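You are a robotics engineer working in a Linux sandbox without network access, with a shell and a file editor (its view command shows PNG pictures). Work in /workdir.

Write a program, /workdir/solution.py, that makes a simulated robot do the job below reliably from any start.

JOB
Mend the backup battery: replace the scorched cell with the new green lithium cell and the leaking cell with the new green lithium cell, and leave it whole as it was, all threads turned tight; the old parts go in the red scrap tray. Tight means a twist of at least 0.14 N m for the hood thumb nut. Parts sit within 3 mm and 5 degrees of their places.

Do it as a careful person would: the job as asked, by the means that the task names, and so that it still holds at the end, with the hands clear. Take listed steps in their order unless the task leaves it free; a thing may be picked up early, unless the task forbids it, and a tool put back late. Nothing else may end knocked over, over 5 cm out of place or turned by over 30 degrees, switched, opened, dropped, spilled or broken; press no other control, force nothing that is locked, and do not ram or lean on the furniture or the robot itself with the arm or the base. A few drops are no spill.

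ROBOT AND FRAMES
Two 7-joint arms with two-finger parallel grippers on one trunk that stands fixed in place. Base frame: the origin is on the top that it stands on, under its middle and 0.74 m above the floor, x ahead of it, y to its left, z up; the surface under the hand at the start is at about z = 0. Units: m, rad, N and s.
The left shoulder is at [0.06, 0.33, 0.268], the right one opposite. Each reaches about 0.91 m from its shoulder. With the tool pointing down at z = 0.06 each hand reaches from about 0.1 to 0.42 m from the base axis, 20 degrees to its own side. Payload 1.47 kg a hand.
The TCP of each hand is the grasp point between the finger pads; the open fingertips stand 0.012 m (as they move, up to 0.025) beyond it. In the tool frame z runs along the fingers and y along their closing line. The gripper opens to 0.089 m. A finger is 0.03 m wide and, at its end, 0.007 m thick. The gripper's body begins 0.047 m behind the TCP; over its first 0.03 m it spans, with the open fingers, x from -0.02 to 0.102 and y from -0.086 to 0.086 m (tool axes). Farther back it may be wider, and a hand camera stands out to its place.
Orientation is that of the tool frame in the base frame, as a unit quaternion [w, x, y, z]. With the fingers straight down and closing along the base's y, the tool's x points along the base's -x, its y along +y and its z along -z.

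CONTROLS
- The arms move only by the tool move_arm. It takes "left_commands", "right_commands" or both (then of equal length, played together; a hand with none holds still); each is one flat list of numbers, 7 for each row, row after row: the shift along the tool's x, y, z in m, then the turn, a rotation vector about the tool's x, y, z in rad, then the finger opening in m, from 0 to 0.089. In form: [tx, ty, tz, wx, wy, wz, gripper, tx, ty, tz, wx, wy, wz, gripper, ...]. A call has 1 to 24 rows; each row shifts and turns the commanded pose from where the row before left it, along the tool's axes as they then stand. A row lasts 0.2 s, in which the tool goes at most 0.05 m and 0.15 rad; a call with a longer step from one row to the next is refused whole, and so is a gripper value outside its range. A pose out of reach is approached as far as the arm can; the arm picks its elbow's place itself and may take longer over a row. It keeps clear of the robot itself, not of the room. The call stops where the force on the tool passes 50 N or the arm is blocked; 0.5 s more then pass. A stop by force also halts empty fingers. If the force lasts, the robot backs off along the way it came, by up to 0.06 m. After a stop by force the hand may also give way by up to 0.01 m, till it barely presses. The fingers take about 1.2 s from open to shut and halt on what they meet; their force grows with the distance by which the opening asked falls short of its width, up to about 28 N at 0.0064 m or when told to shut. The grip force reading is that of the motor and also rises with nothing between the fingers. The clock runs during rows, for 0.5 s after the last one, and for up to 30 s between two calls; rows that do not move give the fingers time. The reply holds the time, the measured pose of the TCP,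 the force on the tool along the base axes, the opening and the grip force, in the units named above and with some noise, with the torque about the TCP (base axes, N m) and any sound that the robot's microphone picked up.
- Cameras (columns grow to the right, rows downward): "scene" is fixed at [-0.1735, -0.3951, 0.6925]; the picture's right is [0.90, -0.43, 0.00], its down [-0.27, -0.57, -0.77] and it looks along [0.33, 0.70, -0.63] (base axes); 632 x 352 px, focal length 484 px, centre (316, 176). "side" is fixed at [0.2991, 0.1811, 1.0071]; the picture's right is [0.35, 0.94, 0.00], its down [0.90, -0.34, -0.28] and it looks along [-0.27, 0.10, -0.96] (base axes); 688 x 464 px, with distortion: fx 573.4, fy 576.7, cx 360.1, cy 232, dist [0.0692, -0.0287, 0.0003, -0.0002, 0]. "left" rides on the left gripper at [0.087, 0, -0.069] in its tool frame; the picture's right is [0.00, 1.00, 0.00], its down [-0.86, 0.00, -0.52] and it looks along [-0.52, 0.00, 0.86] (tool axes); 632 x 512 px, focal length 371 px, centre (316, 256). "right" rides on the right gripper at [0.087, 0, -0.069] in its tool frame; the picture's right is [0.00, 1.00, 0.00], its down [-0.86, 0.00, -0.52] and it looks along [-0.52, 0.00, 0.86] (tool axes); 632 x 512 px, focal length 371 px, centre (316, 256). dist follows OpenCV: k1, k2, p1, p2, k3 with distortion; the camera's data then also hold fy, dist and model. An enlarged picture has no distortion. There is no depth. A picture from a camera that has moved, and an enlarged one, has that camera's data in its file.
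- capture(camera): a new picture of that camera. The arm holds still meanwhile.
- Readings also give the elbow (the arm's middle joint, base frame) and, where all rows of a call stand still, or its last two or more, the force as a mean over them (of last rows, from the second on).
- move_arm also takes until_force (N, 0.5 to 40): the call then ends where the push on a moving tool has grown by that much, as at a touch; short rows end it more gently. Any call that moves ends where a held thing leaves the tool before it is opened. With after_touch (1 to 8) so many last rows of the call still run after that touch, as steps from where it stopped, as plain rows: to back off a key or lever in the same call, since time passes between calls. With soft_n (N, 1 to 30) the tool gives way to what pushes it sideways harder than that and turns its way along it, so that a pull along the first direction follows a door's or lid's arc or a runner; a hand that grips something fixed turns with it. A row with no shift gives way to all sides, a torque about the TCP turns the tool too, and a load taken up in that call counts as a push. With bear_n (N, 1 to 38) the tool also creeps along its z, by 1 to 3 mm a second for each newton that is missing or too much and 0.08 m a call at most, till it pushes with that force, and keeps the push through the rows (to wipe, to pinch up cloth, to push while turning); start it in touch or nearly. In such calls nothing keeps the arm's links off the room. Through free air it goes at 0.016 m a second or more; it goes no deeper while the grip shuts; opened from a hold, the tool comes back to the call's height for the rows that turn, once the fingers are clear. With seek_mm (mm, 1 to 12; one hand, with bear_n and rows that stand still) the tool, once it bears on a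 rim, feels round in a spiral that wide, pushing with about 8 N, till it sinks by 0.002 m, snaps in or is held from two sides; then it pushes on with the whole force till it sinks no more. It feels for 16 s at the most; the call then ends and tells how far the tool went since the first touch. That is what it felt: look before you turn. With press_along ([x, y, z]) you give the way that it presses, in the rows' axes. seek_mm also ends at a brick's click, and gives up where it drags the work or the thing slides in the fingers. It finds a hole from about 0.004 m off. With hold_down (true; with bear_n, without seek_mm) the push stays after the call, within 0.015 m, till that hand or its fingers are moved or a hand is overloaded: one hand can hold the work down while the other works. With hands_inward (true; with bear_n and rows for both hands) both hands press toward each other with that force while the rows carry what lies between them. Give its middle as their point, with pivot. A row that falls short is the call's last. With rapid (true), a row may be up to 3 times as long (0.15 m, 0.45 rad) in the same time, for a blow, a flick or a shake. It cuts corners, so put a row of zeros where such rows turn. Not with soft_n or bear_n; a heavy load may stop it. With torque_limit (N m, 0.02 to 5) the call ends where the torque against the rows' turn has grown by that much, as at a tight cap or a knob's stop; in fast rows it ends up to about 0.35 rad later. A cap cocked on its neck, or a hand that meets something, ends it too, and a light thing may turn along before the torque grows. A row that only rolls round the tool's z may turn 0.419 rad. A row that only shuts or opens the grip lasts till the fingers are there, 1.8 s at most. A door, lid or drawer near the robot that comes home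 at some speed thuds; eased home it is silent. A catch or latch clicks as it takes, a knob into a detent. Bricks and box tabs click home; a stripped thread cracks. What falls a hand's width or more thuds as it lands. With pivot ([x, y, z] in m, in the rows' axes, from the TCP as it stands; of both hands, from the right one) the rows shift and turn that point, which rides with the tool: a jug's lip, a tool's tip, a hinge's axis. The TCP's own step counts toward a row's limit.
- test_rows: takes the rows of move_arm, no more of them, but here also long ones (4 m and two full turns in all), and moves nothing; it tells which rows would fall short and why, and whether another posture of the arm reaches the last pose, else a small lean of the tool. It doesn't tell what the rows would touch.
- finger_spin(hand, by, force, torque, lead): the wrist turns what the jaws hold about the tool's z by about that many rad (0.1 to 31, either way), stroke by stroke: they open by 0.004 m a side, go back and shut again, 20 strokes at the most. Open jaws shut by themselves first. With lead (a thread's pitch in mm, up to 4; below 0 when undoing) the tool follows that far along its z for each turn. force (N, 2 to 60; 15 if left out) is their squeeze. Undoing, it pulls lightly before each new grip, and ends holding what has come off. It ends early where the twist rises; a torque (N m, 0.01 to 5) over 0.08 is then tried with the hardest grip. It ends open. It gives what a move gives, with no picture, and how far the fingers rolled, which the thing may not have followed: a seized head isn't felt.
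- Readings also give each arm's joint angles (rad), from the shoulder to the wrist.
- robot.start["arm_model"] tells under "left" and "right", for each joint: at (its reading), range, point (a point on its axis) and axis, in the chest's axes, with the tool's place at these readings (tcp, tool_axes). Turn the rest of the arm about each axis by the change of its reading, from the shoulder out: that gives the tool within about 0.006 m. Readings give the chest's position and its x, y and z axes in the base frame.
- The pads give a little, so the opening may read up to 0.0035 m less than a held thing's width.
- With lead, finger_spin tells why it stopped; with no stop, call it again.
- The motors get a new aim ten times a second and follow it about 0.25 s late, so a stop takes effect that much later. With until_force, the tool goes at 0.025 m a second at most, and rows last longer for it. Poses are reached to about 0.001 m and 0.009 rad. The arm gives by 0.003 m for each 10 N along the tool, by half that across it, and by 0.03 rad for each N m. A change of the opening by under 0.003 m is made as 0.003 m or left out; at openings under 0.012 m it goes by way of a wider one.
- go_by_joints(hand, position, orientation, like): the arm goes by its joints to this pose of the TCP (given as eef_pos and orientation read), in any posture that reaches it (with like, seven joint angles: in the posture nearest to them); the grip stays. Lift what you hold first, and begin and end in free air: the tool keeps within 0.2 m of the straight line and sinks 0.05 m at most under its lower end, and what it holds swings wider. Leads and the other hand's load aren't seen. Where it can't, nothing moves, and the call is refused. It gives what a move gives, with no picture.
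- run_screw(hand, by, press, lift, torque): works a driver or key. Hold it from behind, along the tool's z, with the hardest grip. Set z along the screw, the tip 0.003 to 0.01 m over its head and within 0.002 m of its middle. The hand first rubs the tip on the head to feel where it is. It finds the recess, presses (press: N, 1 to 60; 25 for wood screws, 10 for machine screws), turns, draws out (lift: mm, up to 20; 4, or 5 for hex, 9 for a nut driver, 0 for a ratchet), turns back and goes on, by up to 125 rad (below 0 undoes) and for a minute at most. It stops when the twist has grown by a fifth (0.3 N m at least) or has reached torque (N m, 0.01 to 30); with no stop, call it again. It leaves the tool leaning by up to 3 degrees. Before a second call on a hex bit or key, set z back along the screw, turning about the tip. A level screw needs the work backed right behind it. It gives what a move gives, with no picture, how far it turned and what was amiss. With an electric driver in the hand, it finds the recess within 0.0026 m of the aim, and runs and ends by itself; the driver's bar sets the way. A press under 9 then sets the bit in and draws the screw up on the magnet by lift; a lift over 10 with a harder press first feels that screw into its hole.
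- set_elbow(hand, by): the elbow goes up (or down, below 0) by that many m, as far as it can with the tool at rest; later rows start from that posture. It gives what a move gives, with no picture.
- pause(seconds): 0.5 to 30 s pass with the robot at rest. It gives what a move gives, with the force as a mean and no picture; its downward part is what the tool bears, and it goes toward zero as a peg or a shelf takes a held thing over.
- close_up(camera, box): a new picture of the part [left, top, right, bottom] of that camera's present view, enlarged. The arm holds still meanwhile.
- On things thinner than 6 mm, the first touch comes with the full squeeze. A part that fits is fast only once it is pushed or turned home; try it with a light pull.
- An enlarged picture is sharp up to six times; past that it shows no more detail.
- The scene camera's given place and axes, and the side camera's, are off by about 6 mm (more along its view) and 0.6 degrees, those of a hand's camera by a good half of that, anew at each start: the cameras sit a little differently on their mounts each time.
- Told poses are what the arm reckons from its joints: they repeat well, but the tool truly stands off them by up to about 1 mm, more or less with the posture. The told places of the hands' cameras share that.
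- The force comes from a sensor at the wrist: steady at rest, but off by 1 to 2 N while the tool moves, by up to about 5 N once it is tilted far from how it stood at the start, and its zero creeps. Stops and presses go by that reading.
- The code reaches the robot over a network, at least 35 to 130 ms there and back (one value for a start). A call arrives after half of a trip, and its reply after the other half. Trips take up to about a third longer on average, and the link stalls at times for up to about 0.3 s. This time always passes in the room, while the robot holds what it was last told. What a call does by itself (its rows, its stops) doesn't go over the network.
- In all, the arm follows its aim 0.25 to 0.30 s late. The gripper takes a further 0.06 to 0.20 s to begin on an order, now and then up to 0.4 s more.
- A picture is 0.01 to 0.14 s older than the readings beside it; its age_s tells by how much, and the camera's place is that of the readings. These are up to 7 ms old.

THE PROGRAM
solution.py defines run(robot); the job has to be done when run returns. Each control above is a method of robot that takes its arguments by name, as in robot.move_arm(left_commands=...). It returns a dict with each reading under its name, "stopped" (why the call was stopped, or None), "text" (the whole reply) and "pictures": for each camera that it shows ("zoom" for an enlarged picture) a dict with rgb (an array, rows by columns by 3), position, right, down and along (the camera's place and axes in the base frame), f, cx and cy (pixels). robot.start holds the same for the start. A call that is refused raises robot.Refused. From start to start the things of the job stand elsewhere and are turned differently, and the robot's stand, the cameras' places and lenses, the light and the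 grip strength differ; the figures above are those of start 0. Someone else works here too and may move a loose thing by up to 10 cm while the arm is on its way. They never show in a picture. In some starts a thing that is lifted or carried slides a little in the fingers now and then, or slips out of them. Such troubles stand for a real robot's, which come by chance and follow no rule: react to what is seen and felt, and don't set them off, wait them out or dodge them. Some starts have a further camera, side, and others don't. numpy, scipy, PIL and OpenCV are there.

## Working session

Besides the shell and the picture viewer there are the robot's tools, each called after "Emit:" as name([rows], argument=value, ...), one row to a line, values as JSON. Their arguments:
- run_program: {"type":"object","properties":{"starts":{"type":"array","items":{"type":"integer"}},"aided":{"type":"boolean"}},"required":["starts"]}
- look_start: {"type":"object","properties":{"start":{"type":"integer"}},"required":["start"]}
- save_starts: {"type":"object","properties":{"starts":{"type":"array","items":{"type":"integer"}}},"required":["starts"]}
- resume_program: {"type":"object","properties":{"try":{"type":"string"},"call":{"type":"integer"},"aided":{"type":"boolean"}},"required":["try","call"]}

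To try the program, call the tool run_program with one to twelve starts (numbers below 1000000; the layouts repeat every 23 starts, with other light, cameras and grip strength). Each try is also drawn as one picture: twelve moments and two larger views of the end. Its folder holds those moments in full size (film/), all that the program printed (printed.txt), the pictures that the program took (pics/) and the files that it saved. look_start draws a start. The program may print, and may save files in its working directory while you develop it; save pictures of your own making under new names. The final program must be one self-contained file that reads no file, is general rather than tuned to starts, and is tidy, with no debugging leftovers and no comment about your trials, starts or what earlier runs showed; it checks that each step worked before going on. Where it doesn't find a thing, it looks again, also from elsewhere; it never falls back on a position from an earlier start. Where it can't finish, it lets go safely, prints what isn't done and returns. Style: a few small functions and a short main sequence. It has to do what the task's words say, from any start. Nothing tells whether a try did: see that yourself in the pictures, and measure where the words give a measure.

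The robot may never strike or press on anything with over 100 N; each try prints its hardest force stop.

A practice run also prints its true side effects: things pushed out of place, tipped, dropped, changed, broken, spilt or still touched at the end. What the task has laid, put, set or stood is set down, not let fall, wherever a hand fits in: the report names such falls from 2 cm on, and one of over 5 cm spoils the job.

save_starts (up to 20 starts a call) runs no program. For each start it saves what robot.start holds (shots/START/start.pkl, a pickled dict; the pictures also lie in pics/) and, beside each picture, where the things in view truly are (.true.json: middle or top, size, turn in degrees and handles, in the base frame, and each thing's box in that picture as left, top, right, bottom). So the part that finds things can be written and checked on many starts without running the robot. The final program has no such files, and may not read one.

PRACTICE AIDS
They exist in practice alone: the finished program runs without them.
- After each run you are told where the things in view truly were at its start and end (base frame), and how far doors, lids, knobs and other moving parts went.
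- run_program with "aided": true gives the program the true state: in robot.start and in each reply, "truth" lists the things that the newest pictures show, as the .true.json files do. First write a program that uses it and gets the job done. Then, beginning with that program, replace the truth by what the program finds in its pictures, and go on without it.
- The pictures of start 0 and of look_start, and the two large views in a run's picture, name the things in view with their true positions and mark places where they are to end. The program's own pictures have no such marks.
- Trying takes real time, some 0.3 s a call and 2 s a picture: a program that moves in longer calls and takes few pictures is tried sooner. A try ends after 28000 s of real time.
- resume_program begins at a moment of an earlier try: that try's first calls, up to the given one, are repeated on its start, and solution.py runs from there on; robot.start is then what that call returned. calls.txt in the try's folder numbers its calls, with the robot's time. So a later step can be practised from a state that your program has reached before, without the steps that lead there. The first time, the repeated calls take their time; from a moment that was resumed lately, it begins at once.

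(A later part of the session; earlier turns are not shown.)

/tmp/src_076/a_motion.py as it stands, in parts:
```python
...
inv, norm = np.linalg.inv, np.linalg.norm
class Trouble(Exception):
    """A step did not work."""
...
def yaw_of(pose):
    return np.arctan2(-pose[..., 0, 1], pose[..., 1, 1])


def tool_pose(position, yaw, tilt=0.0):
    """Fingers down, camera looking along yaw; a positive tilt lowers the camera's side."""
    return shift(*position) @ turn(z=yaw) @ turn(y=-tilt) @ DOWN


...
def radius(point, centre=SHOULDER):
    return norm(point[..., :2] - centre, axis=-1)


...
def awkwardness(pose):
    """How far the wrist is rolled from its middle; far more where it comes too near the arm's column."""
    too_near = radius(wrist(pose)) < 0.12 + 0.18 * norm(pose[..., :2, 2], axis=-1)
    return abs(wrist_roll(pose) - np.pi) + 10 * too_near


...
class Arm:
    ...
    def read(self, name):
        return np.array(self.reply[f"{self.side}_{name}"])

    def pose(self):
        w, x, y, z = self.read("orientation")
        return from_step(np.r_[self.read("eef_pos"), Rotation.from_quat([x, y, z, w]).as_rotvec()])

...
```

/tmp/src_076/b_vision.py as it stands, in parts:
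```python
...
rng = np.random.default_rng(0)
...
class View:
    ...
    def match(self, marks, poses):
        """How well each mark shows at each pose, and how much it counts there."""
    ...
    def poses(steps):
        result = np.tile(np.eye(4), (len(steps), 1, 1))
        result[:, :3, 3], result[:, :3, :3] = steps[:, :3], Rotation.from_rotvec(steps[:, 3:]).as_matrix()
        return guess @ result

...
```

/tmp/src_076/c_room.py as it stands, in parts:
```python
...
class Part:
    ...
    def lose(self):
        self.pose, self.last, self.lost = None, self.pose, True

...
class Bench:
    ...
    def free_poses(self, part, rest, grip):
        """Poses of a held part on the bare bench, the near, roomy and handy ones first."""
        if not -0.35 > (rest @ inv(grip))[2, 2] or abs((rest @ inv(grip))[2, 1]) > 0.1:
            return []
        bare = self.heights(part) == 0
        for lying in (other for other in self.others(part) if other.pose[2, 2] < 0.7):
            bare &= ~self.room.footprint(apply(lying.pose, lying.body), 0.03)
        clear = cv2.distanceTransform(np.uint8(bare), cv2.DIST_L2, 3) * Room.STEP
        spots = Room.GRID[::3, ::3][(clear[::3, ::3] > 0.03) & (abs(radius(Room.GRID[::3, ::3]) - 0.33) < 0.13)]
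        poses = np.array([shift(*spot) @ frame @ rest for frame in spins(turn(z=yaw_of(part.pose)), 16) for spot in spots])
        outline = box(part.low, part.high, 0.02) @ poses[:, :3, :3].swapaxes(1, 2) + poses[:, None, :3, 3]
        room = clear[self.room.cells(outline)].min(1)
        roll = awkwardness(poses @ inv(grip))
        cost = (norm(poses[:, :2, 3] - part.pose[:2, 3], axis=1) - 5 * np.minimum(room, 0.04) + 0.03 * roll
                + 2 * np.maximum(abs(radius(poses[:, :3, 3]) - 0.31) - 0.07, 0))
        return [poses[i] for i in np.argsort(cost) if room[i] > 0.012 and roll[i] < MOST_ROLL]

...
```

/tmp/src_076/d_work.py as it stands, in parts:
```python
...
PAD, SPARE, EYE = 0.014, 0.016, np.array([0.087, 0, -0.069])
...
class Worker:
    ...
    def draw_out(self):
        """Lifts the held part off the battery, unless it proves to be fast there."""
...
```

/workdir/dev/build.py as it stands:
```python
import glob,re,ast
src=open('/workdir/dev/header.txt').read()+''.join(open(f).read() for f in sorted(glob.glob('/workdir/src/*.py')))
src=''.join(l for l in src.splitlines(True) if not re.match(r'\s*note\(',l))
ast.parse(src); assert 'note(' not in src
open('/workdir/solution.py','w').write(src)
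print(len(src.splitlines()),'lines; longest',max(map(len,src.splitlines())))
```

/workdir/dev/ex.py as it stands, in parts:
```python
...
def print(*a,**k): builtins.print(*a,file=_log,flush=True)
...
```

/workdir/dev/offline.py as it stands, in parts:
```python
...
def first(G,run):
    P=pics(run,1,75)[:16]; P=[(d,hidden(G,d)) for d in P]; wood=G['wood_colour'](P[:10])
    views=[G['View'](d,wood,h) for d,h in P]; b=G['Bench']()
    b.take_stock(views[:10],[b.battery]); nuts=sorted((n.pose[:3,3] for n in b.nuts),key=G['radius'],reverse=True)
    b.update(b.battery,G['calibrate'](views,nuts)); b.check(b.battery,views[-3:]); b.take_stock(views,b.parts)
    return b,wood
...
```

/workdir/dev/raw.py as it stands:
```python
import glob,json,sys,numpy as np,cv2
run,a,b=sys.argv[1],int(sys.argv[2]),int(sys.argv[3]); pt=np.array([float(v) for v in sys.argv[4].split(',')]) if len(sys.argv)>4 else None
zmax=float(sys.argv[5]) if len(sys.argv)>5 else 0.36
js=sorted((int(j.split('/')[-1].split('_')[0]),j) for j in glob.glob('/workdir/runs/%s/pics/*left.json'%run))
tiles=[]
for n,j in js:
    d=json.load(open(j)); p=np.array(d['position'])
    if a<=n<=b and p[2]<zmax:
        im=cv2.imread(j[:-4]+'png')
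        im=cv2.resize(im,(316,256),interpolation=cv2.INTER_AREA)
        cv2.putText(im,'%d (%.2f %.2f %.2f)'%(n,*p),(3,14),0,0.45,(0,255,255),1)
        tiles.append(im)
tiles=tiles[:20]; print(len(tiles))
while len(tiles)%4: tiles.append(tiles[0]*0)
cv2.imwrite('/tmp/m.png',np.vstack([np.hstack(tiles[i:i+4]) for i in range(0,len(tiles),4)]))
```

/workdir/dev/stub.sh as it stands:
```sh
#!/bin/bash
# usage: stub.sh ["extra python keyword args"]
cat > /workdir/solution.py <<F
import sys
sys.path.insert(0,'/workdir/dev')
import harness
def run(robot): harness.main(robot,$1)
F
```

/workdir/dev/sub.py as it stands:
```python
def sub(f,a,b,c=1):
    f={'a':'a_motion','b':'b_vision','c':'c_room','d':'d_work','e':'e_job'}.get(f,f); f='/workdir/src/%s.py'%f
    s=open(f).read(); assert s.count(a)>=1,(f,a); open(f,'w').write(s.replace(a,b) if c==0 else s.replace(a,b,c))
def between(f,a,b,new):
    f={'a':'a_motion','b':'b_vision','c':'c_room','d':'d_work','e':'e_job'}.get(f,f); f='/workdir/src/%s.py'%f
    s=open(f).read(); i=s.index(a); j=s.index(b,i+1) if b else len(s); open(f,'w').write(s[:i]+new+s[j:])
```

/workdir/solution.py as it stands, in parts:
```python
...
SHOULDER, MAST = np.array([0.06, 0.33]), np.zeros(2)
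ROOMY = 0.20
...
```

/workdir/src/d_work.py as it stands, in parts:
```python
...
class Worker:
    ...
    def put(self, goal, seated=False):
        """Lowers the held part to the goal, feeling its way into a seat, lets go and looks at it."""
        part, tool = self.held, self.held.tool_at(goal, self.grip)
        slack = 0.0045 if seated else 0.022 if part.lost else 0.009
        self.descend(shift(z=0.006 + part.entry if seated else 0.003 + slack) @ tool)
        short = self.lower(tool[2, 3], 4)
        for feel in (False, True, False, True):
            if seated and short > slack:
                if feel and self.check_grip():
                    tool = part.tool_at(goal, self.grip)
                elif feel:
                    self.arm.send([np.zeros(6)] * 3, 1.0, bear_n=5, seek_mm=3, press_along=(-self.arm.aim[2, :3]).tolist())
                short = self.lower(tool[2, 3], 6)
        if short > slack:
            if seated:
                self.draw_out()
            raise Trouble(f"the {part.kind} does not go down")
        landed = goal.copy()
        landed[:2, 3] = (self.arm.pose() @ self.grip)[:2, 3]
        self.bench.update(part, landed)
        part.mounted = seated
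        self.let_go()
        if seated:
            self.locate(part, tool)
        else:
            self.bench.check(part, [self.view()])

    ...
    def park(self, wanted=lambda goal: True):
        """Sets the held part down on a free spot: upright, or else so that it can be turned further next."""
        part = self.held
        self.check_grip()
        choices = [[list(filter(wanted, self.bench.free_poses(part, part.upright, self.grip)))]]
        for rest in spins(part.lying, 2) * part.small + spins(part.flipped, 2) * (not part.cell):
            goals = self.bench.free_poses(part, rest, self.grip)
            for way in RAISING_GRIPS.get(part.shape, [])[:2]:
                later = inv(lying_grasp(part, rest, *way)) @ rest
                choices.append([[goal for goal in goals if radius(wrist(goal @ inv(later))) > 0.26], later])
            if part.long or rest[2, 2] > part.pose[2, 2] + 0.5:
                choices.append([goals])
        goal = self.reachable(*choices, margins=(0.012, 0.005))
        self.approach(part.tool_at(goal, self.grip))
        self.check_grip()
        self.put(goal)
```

View /tmp/m.png

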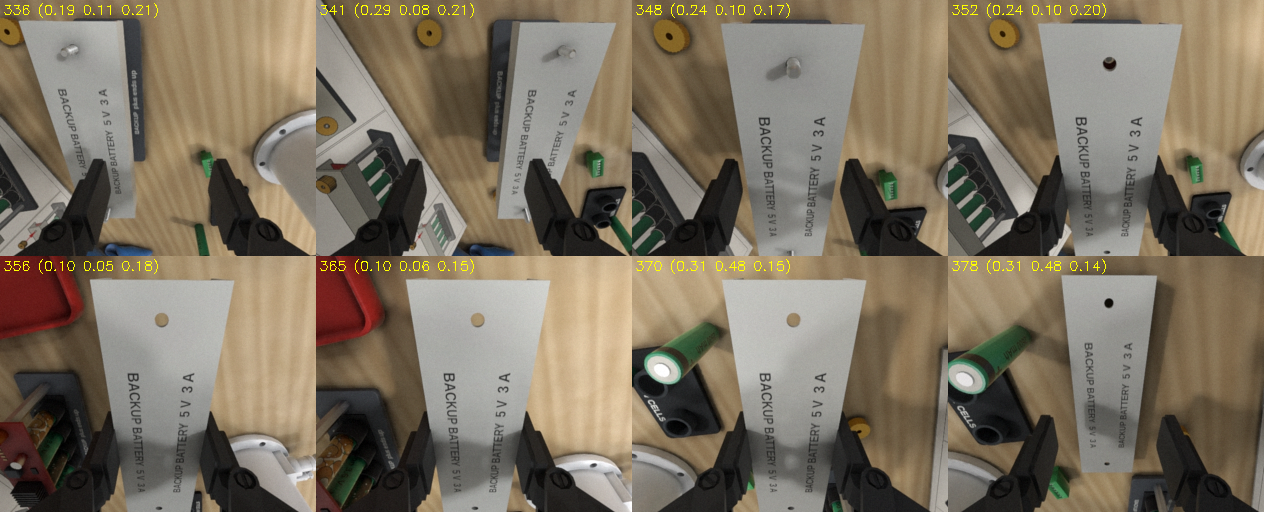

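```bash
cd /workdir && python3 - <<'E'
import glob,re,numpy as np,collections
S=collections.defaultdict(list)
for f in sorted(glob.glob('/workdir/runs/0[5-7]*/log.txt')):
    tag=''
    for l in open(f):
        if l.startswith('====='): tag=' '.join(l.split()[1:-2])
        m=re.match(r'\s+lower True (\S+)',l)
        if m: S[tag].append((float(m.group(1)),f[14:26]))
for k,v in S.items():
    a=np.array([x for x,_ in v]); print(k,len(a),np.percentile(a,[0,1,5,50,95]).round(1),[r for x,r in v if x<-6][:8])
E
PYTHONPATH=dev:$PYTHONPATH python3 - <<'E'
from sub import *
sub('d','''        choices = [[list(filter(wanted, self.bench.free_poses(part, part.upright, self.grip)))]]
''','''        goals = list(filter(wanted, self.bench.free_poses(part, part.upright, self.grip)))
        choices = [[goals, inv(tool_pose((0, 0, part.hold + PAD), yaw_of(inv(self.grip))))], [goals]]
''')
sub('d','''"""Sets the held part down on a free spot: upright, or else so that it can be turned further next."""''','''"""Sets the held part on a free spot: upright and open to a grip from above, or else ready to be turned further."""''')
sub('c','''        roll = awkwardness(poses @ inv(grip))
        cost = (norm(poses[:, :2, 3] - part.pose[:2, 3], axis=1) - 5''','''        roll, near = awkwardness(poses @ inv(grip)), part.pose[:2, 3] + rng.uniform(-0.12, 0.12, 2) * part.lost
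        cost = (radius(poses[:, :3, 3], near) - 5''')
sub('c','''"""Poses of a held part on the bare bench, the near, roomy and handy ones first."""''','''"""Poses of a held part on the bare bench, the near, roomy and handy ones first; after a mishap the order varies."""''')
E
grep -n "def free_poses" -A18 src/c_room.py
```

```text
take off nut 179 [-2.1 -2.1 -0.8  0.4  1.5] []
take off hood 65 [-0.5 -0.4 -0.2  0.6  1.8] []
take off board 64 [-2.1 -2.1 -1.9 -1.2 -0.1] []
scrap old cell 126 [-9.5 -6.6 -0.6  0.1  0.9] ['068_start707', '068_start713']
mount new cell 216 [-1.5 -1.1 -0.8  0.4 16.9] []
mount board 85 [-0.8 -0.8 -0.3  0.6 31.3] []
mount hood 107 [-2.1 -1.3 -0.4  1.1 16.3] []
mount nut 212 [-2.4 -1.8 -1.1  0.7  8.3] []
put back 23 [-0.5 -0.4 -0.3  0.7  2.1] []
stand up spares 152 [-3.5 -2.7 -1.7 -0.6  0.3] []
battery 31 [-0.3 -0.3 -0.1  0.7  1.5] []
lay once new cell 34 [-1.4 -1.3 -1.2 -0.4  0.5] []
place new cell 88 [-3.1 -1.7 -1.2 -0.1  1. ] []
stand back terminal 12 [-2.1 -2.1 -2.  -0.4  3.1] []
242:    def free_poses(self, part, rest, grip):
243-        """Poses of a held part on the bare bench, the near, roomy and handy ones first; after a mishap the order varies."""
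244-        if not -0.35 > (rest @ inv(grip))[2, 2] or abs((rest @ inv(grip))[2, 1]) > 0.1:
245-            return []
246-        bare = self.heights(part) == 0
247-        for lying in (other for other in self.others(part) if other.pose[2, 2] < 0.7):
248-            bare &= ~self.room.footprint(apply(lying.pose, lying.body), 0.03)
249-        clear = cv2.distanceTransform(np.uint8(bare), cv2.DIST_L2, 3) * Room.STEP
250-        spots = Room.GRID[::3, ::3][(clear[::3, ::3] > 0.03) & (abs(radius(Room.GRID[::3, ::3]) - 0.33) < 0.13)]
251-        poses = np.array([shift(*spot) @ frame @ rest for frame in spins(turn(z=yaw_of(part.pose)), 16) for spot in spots])
252-        outline = box(part.low, part.high, 0.02) @ poses[:, :3, :3].swapaxes(1, 2) + poses[:, None, :3, 3]
253-        room = clear[self.room.cells(outline)].min(1)
254-        roll, near = awkwardness(poses @ inv(grip)), part.pose[:2, 3] + rng.uniform(-0.12, 0.12, 2) * part.lost
255-        cost = (radius(poses[:, :3, 3], near) - 5 * np.minimum(room, 0.04) + 0.03 * roll
256-                + 2 * np.maximum(abs(radius(poses[:, :3, 3]) - 0.31) - 0.07, 0))
257-        return [poses[i] for i in np.argsort(cost) if room[i] > 0.012 and roll[i] < MOST_ROLL]
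258-
259-    def confirm(self, part, views, least, reach=0.008):
260-        """Refines a part's pose; tells whether it is still about where it was."""
```

```bash
cd /workdir && PYTHONPATH=dev:$PYTHONPATH python3 - <<'E'
from sub import *
sub('d','''        if short > slack:
            if seated:
                self.draw_out()
            raise Trouble(f"the {part.kind} does not go down")''','''        if short > slack or seated and short < -slack:
            if seated:
                self.draw_out()
            raise Trouble(f"the {part.kind} does not come to rest where it should")''')
E
cat >> dev/harness.py <<'E'

def from_pics2(run,bad):
    """Resumes a try of the built program at the board's mounting."""
    def patch(G):
        import offline
        def mend(w):
            w.bench,w.wood=offline.first(G,run); b=w.bench; w.arm.opening=float(w.arm.read('gripper_width'))
            for xy,new in zip(bad,b.spares):
                old=min(b.cells,key=lambda c:np.linalg.norm(c.pose[:2,3]-xy) if c.pose is not None else 9)
                new.seat,new.mounted,new.pose=old.seat,True,old.pose; old.seat,old.mounted=None,False; old.lose()
            for p in b.nuts+[b.hood,b.board]: p.mounted=False; p.lose()
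            G['attempt'](w,G['Worker'].survey)
            for p in (b.board,b.hood): G['attempt'](w,G['mount'],p)
        G['mend']=mend
    return patch
E
dev/stub.sh "patch=harness.from_pics2('077_start171',[(0.277,0.213),(0.28,0.153)])"
```

```text
(no output)
```

Emit:
resume_program(try="077_start171", call=864)

```text
start 171: the program ran to its end; ended at 1077 s after 187 calls; force stops 0; side effects: none; picture: runs/078_start171/film.png
truly, at the start (base frame, m): backup battery base middle [0.278, 0.198, 0.054], turned -88.0 degrees; green lithium cell middle [0.276, 0.243, 0.043], turned -88.0 degrees; green lithium cell middle [0.233, 0.413, 0.033], turned 15.0 degrees; green lithium cell middle [0.279, 0.183, 0.043], turned -88.0 degrees; green lithium cell middle [0.184, 0.368, 0.033], turned 21.0 degrees; red contact board middle [0.278, 0.198, 0.083], turned -88.0 degrees; grey battery hood middle [0.278, 0.198, 0.082], turned -88.0 degrees; hood thumb nut middle [0.275, 0.272, 0.1], turned -88.0 degrees; hood thumb nut middle [0.281, 0.124, 0.1], turned -88.0 degrees; scorched cell middle [0.277, 0.213, 0.043], turned -88.0 degrees; leaking cell middle [0.28, 0.153, 0.043], turned -88.0 degrees; red scrap tray top [0.197, 0.024, 0.004], turned 101.0 degrees; battery leaflet middle [0.491, 0.161, 0.133], turned -98.0 degrees; blue cloth middle [0.431, 0.525, 0.022], its own corners [[0.35, 0.564, 0.009], [0.375, 0.534, 0.001], [0.477, 0.426, 0.001], [0.423, 0.607, 0.006]], 21% lying open; red scrap tray middle [0.197, 0.024, 0.014], turned -79.0 degrees; teal t-shirt middle [0.479, -0.183, 0.035], its own corners (two of the hem, then the upper outer ends) [[0.56, -0.188, 0.002], [0.484, -0.206, 0.001], [0.463, -0.085, 0.001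], [0.54, -0.256, 0.003]], the middle of its top edge [0.387, -0.131, 0.002], 17% lying open
truly, at the end (base frame, m): backup battery base middle [0.276, 0.2, 0.054], turned -89.0 degrees; green lithium cell middle [0.275, 0.245, 0.043], turned -89.0 degrees; green lithium cell middle [0.277, 0.156, 0.043], turned -96.0 degrees; green lithium cell middle [0.277, 0.185, 0.043], turned -89.0 degrees; green lithium cell middle [0.276, 0.215, 0.043], turned -74.0 degrees; red contact board middle [0.276, 0.2, 0.083], turned -89.0 degrees; grey battery hood middle [0.276, 0.201, 0.083], turned 91.0 degrees; hood thumb nut middle [0.357, 0.364, 0.007], turned 143.0 degrees; hood thumb nut middle [0.164, 0.124, 0.007], turned 73.0 degrees; scorched cell middle [0.194, 0.044, 0.037], turned -91.0 degrees; leaking cell middle [0.227, -0.004, 0.027], turned -16.0 degrees; red scrap tray top [0.197, 0.024, 0.004], turned 101.0 degrees; battery leaflet middle [0.491, 0.161, 0.133], turned -98.0 degrees; folded teal t-shirt middle [0.293, -0.411, 0.031], turned -89.0 degrees; folded teal t-shirt middle [0.301, -0.406, 0.01], turned -91.0 degrees; six pole terminal middle [0.188, 0.302, 0.011], turned -92.0 degrees
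The battery is mended.
```

```bash
cd /workdir && grep -v "^#\|tests failed" runs/078_start171/log.txt | cut -c1-140 | sed -n '/===== mount/,$p' | grep -v "tumbled\|arrived"| head -50
```

```text
===== mount board 0 @37
confirm board 0.572 [0.94 -0.52 1.36] [0.0560 0.0277 0.0026] 92.356
   between 0.268
   grip board 0.068 0.099 [-29.65 -0.23 -1.37]
   grip board 0.494 0.504 [2.47 -0.80 -1.54]
   lower True -0.636
confirm board 0.591 [-0.56 2.62 -0.50] [0.1878 -0.0899 0.0025] -176.368
confirm board 0.671 [-0.85 -0.31 -1.17] [0.1870 -0.0902 0.0013] -176.361
   between 0.611
confirm battery 0.591 [0.0410 -0.1332 -0.0744] [0.2756 0.1985 -0.0003] 91.867
   grip board 0.651 0.651 [0.52 0.78 -0.65]
   lower True 30.891
   lower True 29.591
   grip board 0.626 0.626 [0.5535 0.1870 -0.2142]
   lower True 0.191
confirm battery 0.583 [0.20 1.86 -0.06] [0.2758 0.2004 -0.0003] 91.020
confirm board 0.614 [-0.34 -0.12 1.03] [0.2755 0.2003 0.0773] 91.304
rss 349 cpu 118
===== mount hood 0 @138
confirm hood 0.803 [0.71 -0.45 -0.55] [0.2842 0.5201 0.0233] 114.400
   between 0.778
confirm battery 0.519 [-0.0995 0.4234 0.4630] [0.2757 0.2008 0.0001] 91.466
   grip hood 0.755 0.755 [0.0327 -0.4081 0.2720]
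   lower True 0.324
confirm battery 0.508 [-0.1370 0.5039 -0.1813] [0.2756 0.2013 -0.0000] 91.483
confirm hood 0.719 [0.0166 -0.0205 -0.0095] [0.2756 0.2013 0.0940] 91.448
rss 349 cpu 120
```

```bash
cd /workdir && grep "old cell" runs/078_start171/log.txt | cut -c1-170; sed -n '/===== mount board/,/confirm battery/p' runs/078_start171/log.txt | grep -v tumbled | cut -c1-150 | sed -n '14,52p'; python3 dev/raw.py 078_start171 40 125
```

```text
find old cell (192 44 36 up1.0: 0.31) (218 42 59 up0.0: 0.14) (275 162 96 up0.0: 0.13) (276 138 82 up1.0: 0.13) (212 30 59 up0.0: 0.12) (270 115 44 up0.0: 0.09) (266 119 
confirm old cell 0.458 [0.23 -0.02 0.94] [0.1927 0.0440 0.0689] 167.608
find old cell (274 192 82 up0.0: 0.13) (276 138 82 up1.0: 0.12) (267 148 82 up0.0: 0.12) (261 152 82 up1.0: 0.11) (266 120 34 up0.6: 0.09) (271 112 35 up0.0: 0.08) (271 1
find old cell (219 28 36 up1.0: 0.30) (141 -11 12 up0.0: 0.26) (162 62 26 up-0.5: 0.26) (248 57 9 up-0.0: 0.25) (256 -180 6 up0.0: 0.21) (255 -180 7 up0.0: 0.20) (257 -19
#55 913/146 move l 2  p [0.0539, 0.1029, 0.0304] F [-0.5, 0.4, 0.2] Tz -0.01 w 0.026 J [1.2, -0.4, 0.6, 3.1, 0.5, 0.4, -0.3] 
   arrived [-1.02 -0.75 -0.74 0.41 0.85 -1.29]
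#56 capture
   between 0.268
#57 915/147 move l 1  p [0.0539, 0.1029, 0.0304] F [-0.6, 0.1, 0.0] Tz 0.0 w 0.0104 J [1.2, -0.4, 0.6, 3.1, 0.5, 0.4, -0.3] 
#58 916/148 move l 2 {'until_force': 12} p [0.0539, 0.1029, 0.0423] F [-0.8, 0.2, -0.6] Tz 0.0 w 0.0104 J [1.2, -0.5, 0.5, 3.1, 0.5, 0.5, -0.3] 
#59 capture
   grip board 0.068 0.099 [-29.65 -0.23 -1.37]
   (9 tests failed; last: left hand would fall short: row 5 (row 5: joint 2, 4 at its end (1 is at the shoulder); short by 0.03 m and 0.0 rad; another
#72 923/153 move l 24  p [0.1922, 0.0576, 0.113] F [-0.8, 0.3, 1.2] Tz -0.01 w 0.0108 J [0.7, -0.4, 0.5, 2.8, 0.3, 0.8, 0.4] 
#73 926/155 move l 13  p [0.1139, -0.0952, 0.0435] F [-0.3, 0.0, 0.2] Tz -0.01 w 0.0108 J [0.8, 0.3, 0.6, 2.4, -0.3, 0.6, 1.7] 
#74 927/156 set_ l 0 {'by': 0.3} p [0.1135, -0.0954, 0.0437] F [-0.7, 0.1, -0.1] Tz 0.01 w 0.0108 J [0.8, 0.3, 0.7, 2.4, -0.3, 0.6, 1.7] 
#75 capture
   grip board 0.494 0.504 [2.47 -0.80 -1.54]
#77 929/157 move l 2  p [0.1129, -0.0947, 0.056] F [-0.6, 0.0, -0.6] Tz 0.0 w 0.0108 J [0.8, 0.2, 0.7, 2.4, -0.2, 0.6, 1.7] 
#78 930/157 set_ l 0 {'by': 0.3} p [0.1129, -0.0947, 0.0559] F [-0.8, 0.1, -0.5] Tz 0.0 w 0.0108 J [0.8, 0.2, 0.7, 2.4, -0.2, 0.6, 1.7] 
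#79 930/158 move l 1 {'until_force': 4} p [0.1129, -0.0947, 0.0559] F [-0.7, -0.1, -0.4] Tz -0.02 w 0.0108 J [0.8, 0.2, 0.7, 2.4, -0.2, 0.6, 1.7] 
#80 931/158 move l 2  p [0.1129, -0.0947, 0.0559] F [-0.7, 0.2, -0.8] Tz -0.01 w 0.0108 J [0.8, 0.2, 0.7, 2.4, -0.2, 0.6, 1.7] 
   arrived [-0.13 -0.60 0.34 1.72 -6.81 1.86]
#81 935/160 move l 18 {'until_force': 4} p [0.1134, -0.0956, 0.0306] F [-0.9, -0.1, 0.6] Tz 0.0 w 0.0108 J [0.8, 0.3, 0.6, 2.4, -0.3, 0.5, 1.7] STOP s
   lower True -0.636
#82 936/160 move l 1  p [0.1127, -0.0953, 0.0305] F [-0.8, -0.2, 0.0] Tz 0.0 w 0.026 J [0.8, 0.3, 0.6, 2.4, -0.3, 0.5, 1.7] 
#83 938/161 move l 5 {'until_force': 12} p [0.1133, -0.0955, 0.0705] F [-0.9, -0.1, -0.1] Tz -0.01 w 0.026 J [0.7, 0.2, 0.7, 2.4, -0.2, 0.6, 1.6] 
#84 capture
confirm board 0.591 [-0.56 2.62 -0.50] [0.1878 -0.0899 0.0025] -176.368
#86 940/162 move l 1  p [0.1133, -0.0955, 0.0704] F [-0.7, 0.1, 0.0] Tz -0.01 w 0.038 J [0.7, 0.2, 0.7, 2.4, -0.2, 0.6, 1.6] 
#89 941/162 move l 1  p [0.1133, -0.0955, 0.0704] F [-0.7, -0.1, -0.2] Tz -0.01 w 0.038 J [0.7, 0.2, 0.7, 2.4, -0.2, 0.6, 1.6] 
#91 945/163 move l 17  p [0.1875, -0.0896, 0.0678] F [-0.5, 0.0, -0.1] Tz 0.0 w 0.038 J [0.3, 0.3, 1.0, 2.3, -0.4, 0.7, -0.3] 
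#92 946/164 set_ l 0 {'by': 0.3} p [0.1874, -0.0895, 0.0678] F [-0.7, 0.1, -0.3] Tz 0.0 w 0.038 J [0.5, 0.2, 0.8, 2.3, -0.3, 0.7, -0.4] 
#93 capture
#95 949/165 move l 11  p [0.1869, -0.0892, 0.0684] F [-0.8, 0.1, 0.0] Tz -0.01 w 0.038 J [0.3, 0.3, 1.0, 2.3, -0.4, 0.7, -1.6] 
#96 950/165 set_ l 0 {'by': 0.3} p [0.1869, -0.0895, 0.068] F [-0.7, 0.2, -0.2] Tz 0.0 w 0.038 J [0.5, 0.2, 0.8, 2.3, -0.3, 0.6, -1.7] 
#97 capture
#99 954/167 move l 12  p [0.1874, -0.0901, 0.1283] F [-0.8, 0.1, 0.0] Tz -0.01 w 0.038 J [0.5, 0.1, 0.8, 2.3, -0.1, 0.8, -0.6] 
#100 954/167 set_ l 0 {'by': 0.3} p [0.1874, -0.0902, 0.1283] F [-0.6, -0.1, -0.1] Tz 0.0 w 0.038 J [0.5, 0.1, 0.8, 2.3, -0.1, 0.8, -0.6] 
#101 capture
confirm board 0.671 [-0.85 -0.31 -1.17] [0.1870 -0.0902 0.0013] -176.361
#104 956/169 move l 1  p [0.1874, -0.0902, 0.1283] F [-0.8, 0.2, 0.0] Tz 0.0 w 0.038 J [0.5, 0.1, 0.8, 2.3, -0.1, 0.8, -0.6] 
#106 960/170 move l 17  p [0.1874, -0.0901, 0.1279] F [-0.7, 0.2, -0.1] Tz 0.0 w 0.038 J [0.6, 0.0, 0.7, 2.3, -0.0, 0.8, 1.4] 
0Traceback (most recent call last):
  File "/workdir/dev/raw.py", line 15, in <module>
    cv2.imwrite('/tmp/m.png',np.vstack([np.hstack(tiles[i:i+4]) for i in range(0,len(tiles),4)]))
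                             ~~~~~~~~~^^^^^^^^^^^^^^^^^^^^^^^^^^^^^^^^^^^^^^^^^^^^^^^^^^^^^^^^^^
    return _nx.concatenate(arrs, 0, dtype=dtype, casting=casting)
           ~~~~~~~~~~~~~~~^^^^^^^^^^^^^^^^^^^^^^^^^^^^^^^^^^^^^^^
ValueError: need at least one array to concatenate
```

View /tmp/m.png

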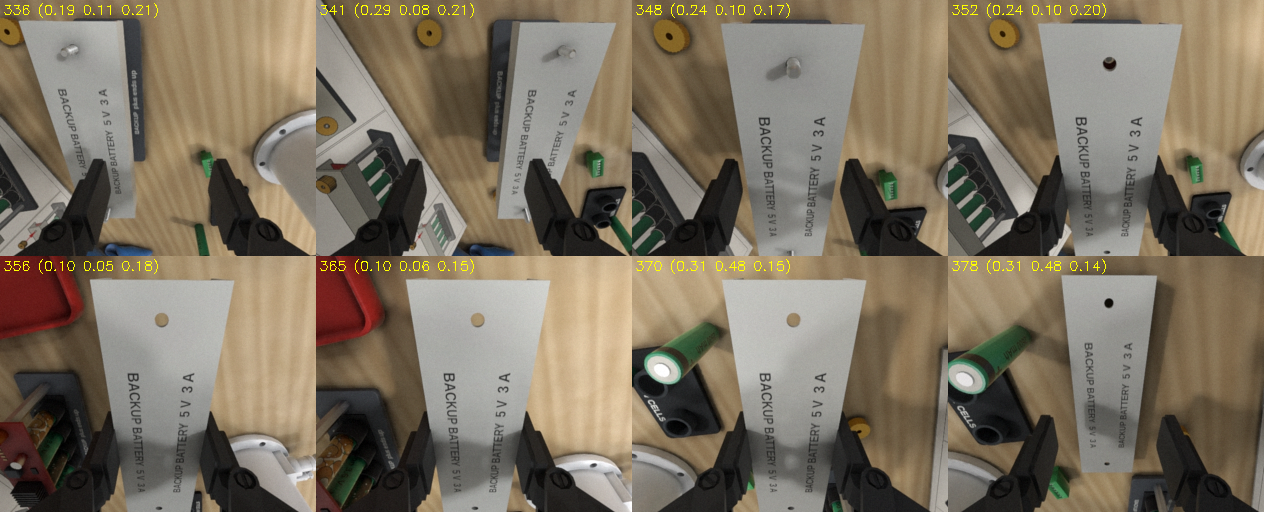

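```bash
cd /workdir && python3 - <<'E'
import glob,re,numpy as np
v=[]
for f in sorted(glob.glob('/workdir/runs/0[67]*/log.txt')):
    if int(f[14:17])<68: continue
    L=open(f).read().split('\n'); 
    for i,l in enumerate(L):
        m=re.match(r'confirm old cell (\S+)',l)
        if m and any(x.startswith('confirm holder') for x in L[max(0,i-30):i] ) and not any(x.startswith('#') for x in L[max(0,i-4):i]): v.append((float(m.group(1)),f[14:26]))
a=np.array([x for x,_ in v]); print(len(a),np.percentile(a,[0,5,10,25,50,90]).round(2),sorted(v)[:10])
E
```

```text
74 [0.18 0.26 0.31 0.43 0.46 0.51] [(0.183, '068_start701'), (0.184, '068_start701'), (0.246, '068_start704'), (0.255, '071_start731'), (0.268, '071_start734'), (0.3, '071_start738'), (0.302, '068_start701'), (0.311, '068_start701'), (0.313, '068_start701'), (0.322, '068_start701')]
```

```bash
cd /workdir && PYTHONPATH=dev:$PYTHONPATH python3 - <<'E'
from sub import *
sub('c','''        roll, near = awkwardness(poses @ inv(grip)), part.pose[:2, 3] + rng.uniform(-0.12, 0.12, 2) * part.lost
        cost = (radius(poses[:, :3, 3], near) - 5 * np.minimum(room, 0.04) + 0.03 * roll
                + 2 * np.maximum(abs(radius(poses[:, :3, 3]) - 0.31) - 0.07, 0))
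''','''        places, near = poses[:, :3, 3], part.pose[:2, 3] + rng.uniform(-0.12, 0.12, 2) * part.lost
        cramped = np.maximum(abs(radius(places) - 0.31) - 0.07, 0) + np.maximum(ROOMY - radius(places, MAST), 0)
        roll = awkwardness(poses @ inv(grip))
        cost = radius(places, near) - 5 * np.minimum(room, 0.04) + 0.03 * roll + 2 * cramped
''')
E
python3 dev/build.py && cp solution.py /tmp/solution_079.py && rm -rf /tmp/src_079 && cp -r src /tmp/src_079; diff /tmp/solution_076.py solution.py; python3 -c "print([(s,s%23) for s in (207,209,216,217,218,221,222,224,225,227,228,229)])"
```

```text
1545 lines; longest 129
684c684
<         """Poses of a held part on the bare bench, the near, roomy and handy ones first."""
---
>         """Poses of a held part on the bare bench, the near, roomy and handy ones first; after a mishap the order varies."""
694a695,696
>         places, near = poses[:, :3, 3], part.pose[:2, 3] + rng.uniform(-0.12, 0.12, 2) * part.lost
>         cramped = np.maximum(abs(radius(places) - 0.31) - 0.07, 0) + np.maximum(ROOMY - radius(places, MAST), 0)
696,697c698
<         cost = (norm(poses[:, :2, 3] - part.pose[:2, 3], axis=1) - 5 * np.minimum(room, 0.04) + 0.03 * roll
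<                 + 2 * np.maximum(abs(radius(poses[:, :3, 3]) - 0.31) - 0.07, 0))
---
>         cost = radius(places, near) - 5 * np.minimum(room, 0.04) + 0.03 * roll + 2 * cramped
1083c1084
<         if short > slack:
---
>         if short > slack or seated and short < -slack:
1086c1087
<             raise Trouble(f"the {part.kind} does not go down")
---
>             raise Trouble(f"the {part.kind} does not come to rest where it should")
1116c1117
<         """Sets the held part down on a free spot: upright, or else so that it can be turned further next."""
---
>         """Sets the held part on a free spot: upright and open to a grip from above, or else ready to be turned further."""
1119c1120,1121
<         choices = [[list(filter(wanted, self.bench.free_poses(part, part.upright, self.grip)))]]
---
>         goals = list(filter(wanted, self.bench.free_poses(part, part.upright, self.grip)))
>         choices = [[goals, inv(tool_pose((0, 0, part.hold + PAD), yaw_of(inv(self.grip))))], [goals]]
[(207, 0), (209, 2), (216, 9), (217, 10), (218, 11), (221, 14), (222, 15), (224, 17), (225, 18), (227, 20), (228, 21), (229, 22)]
```

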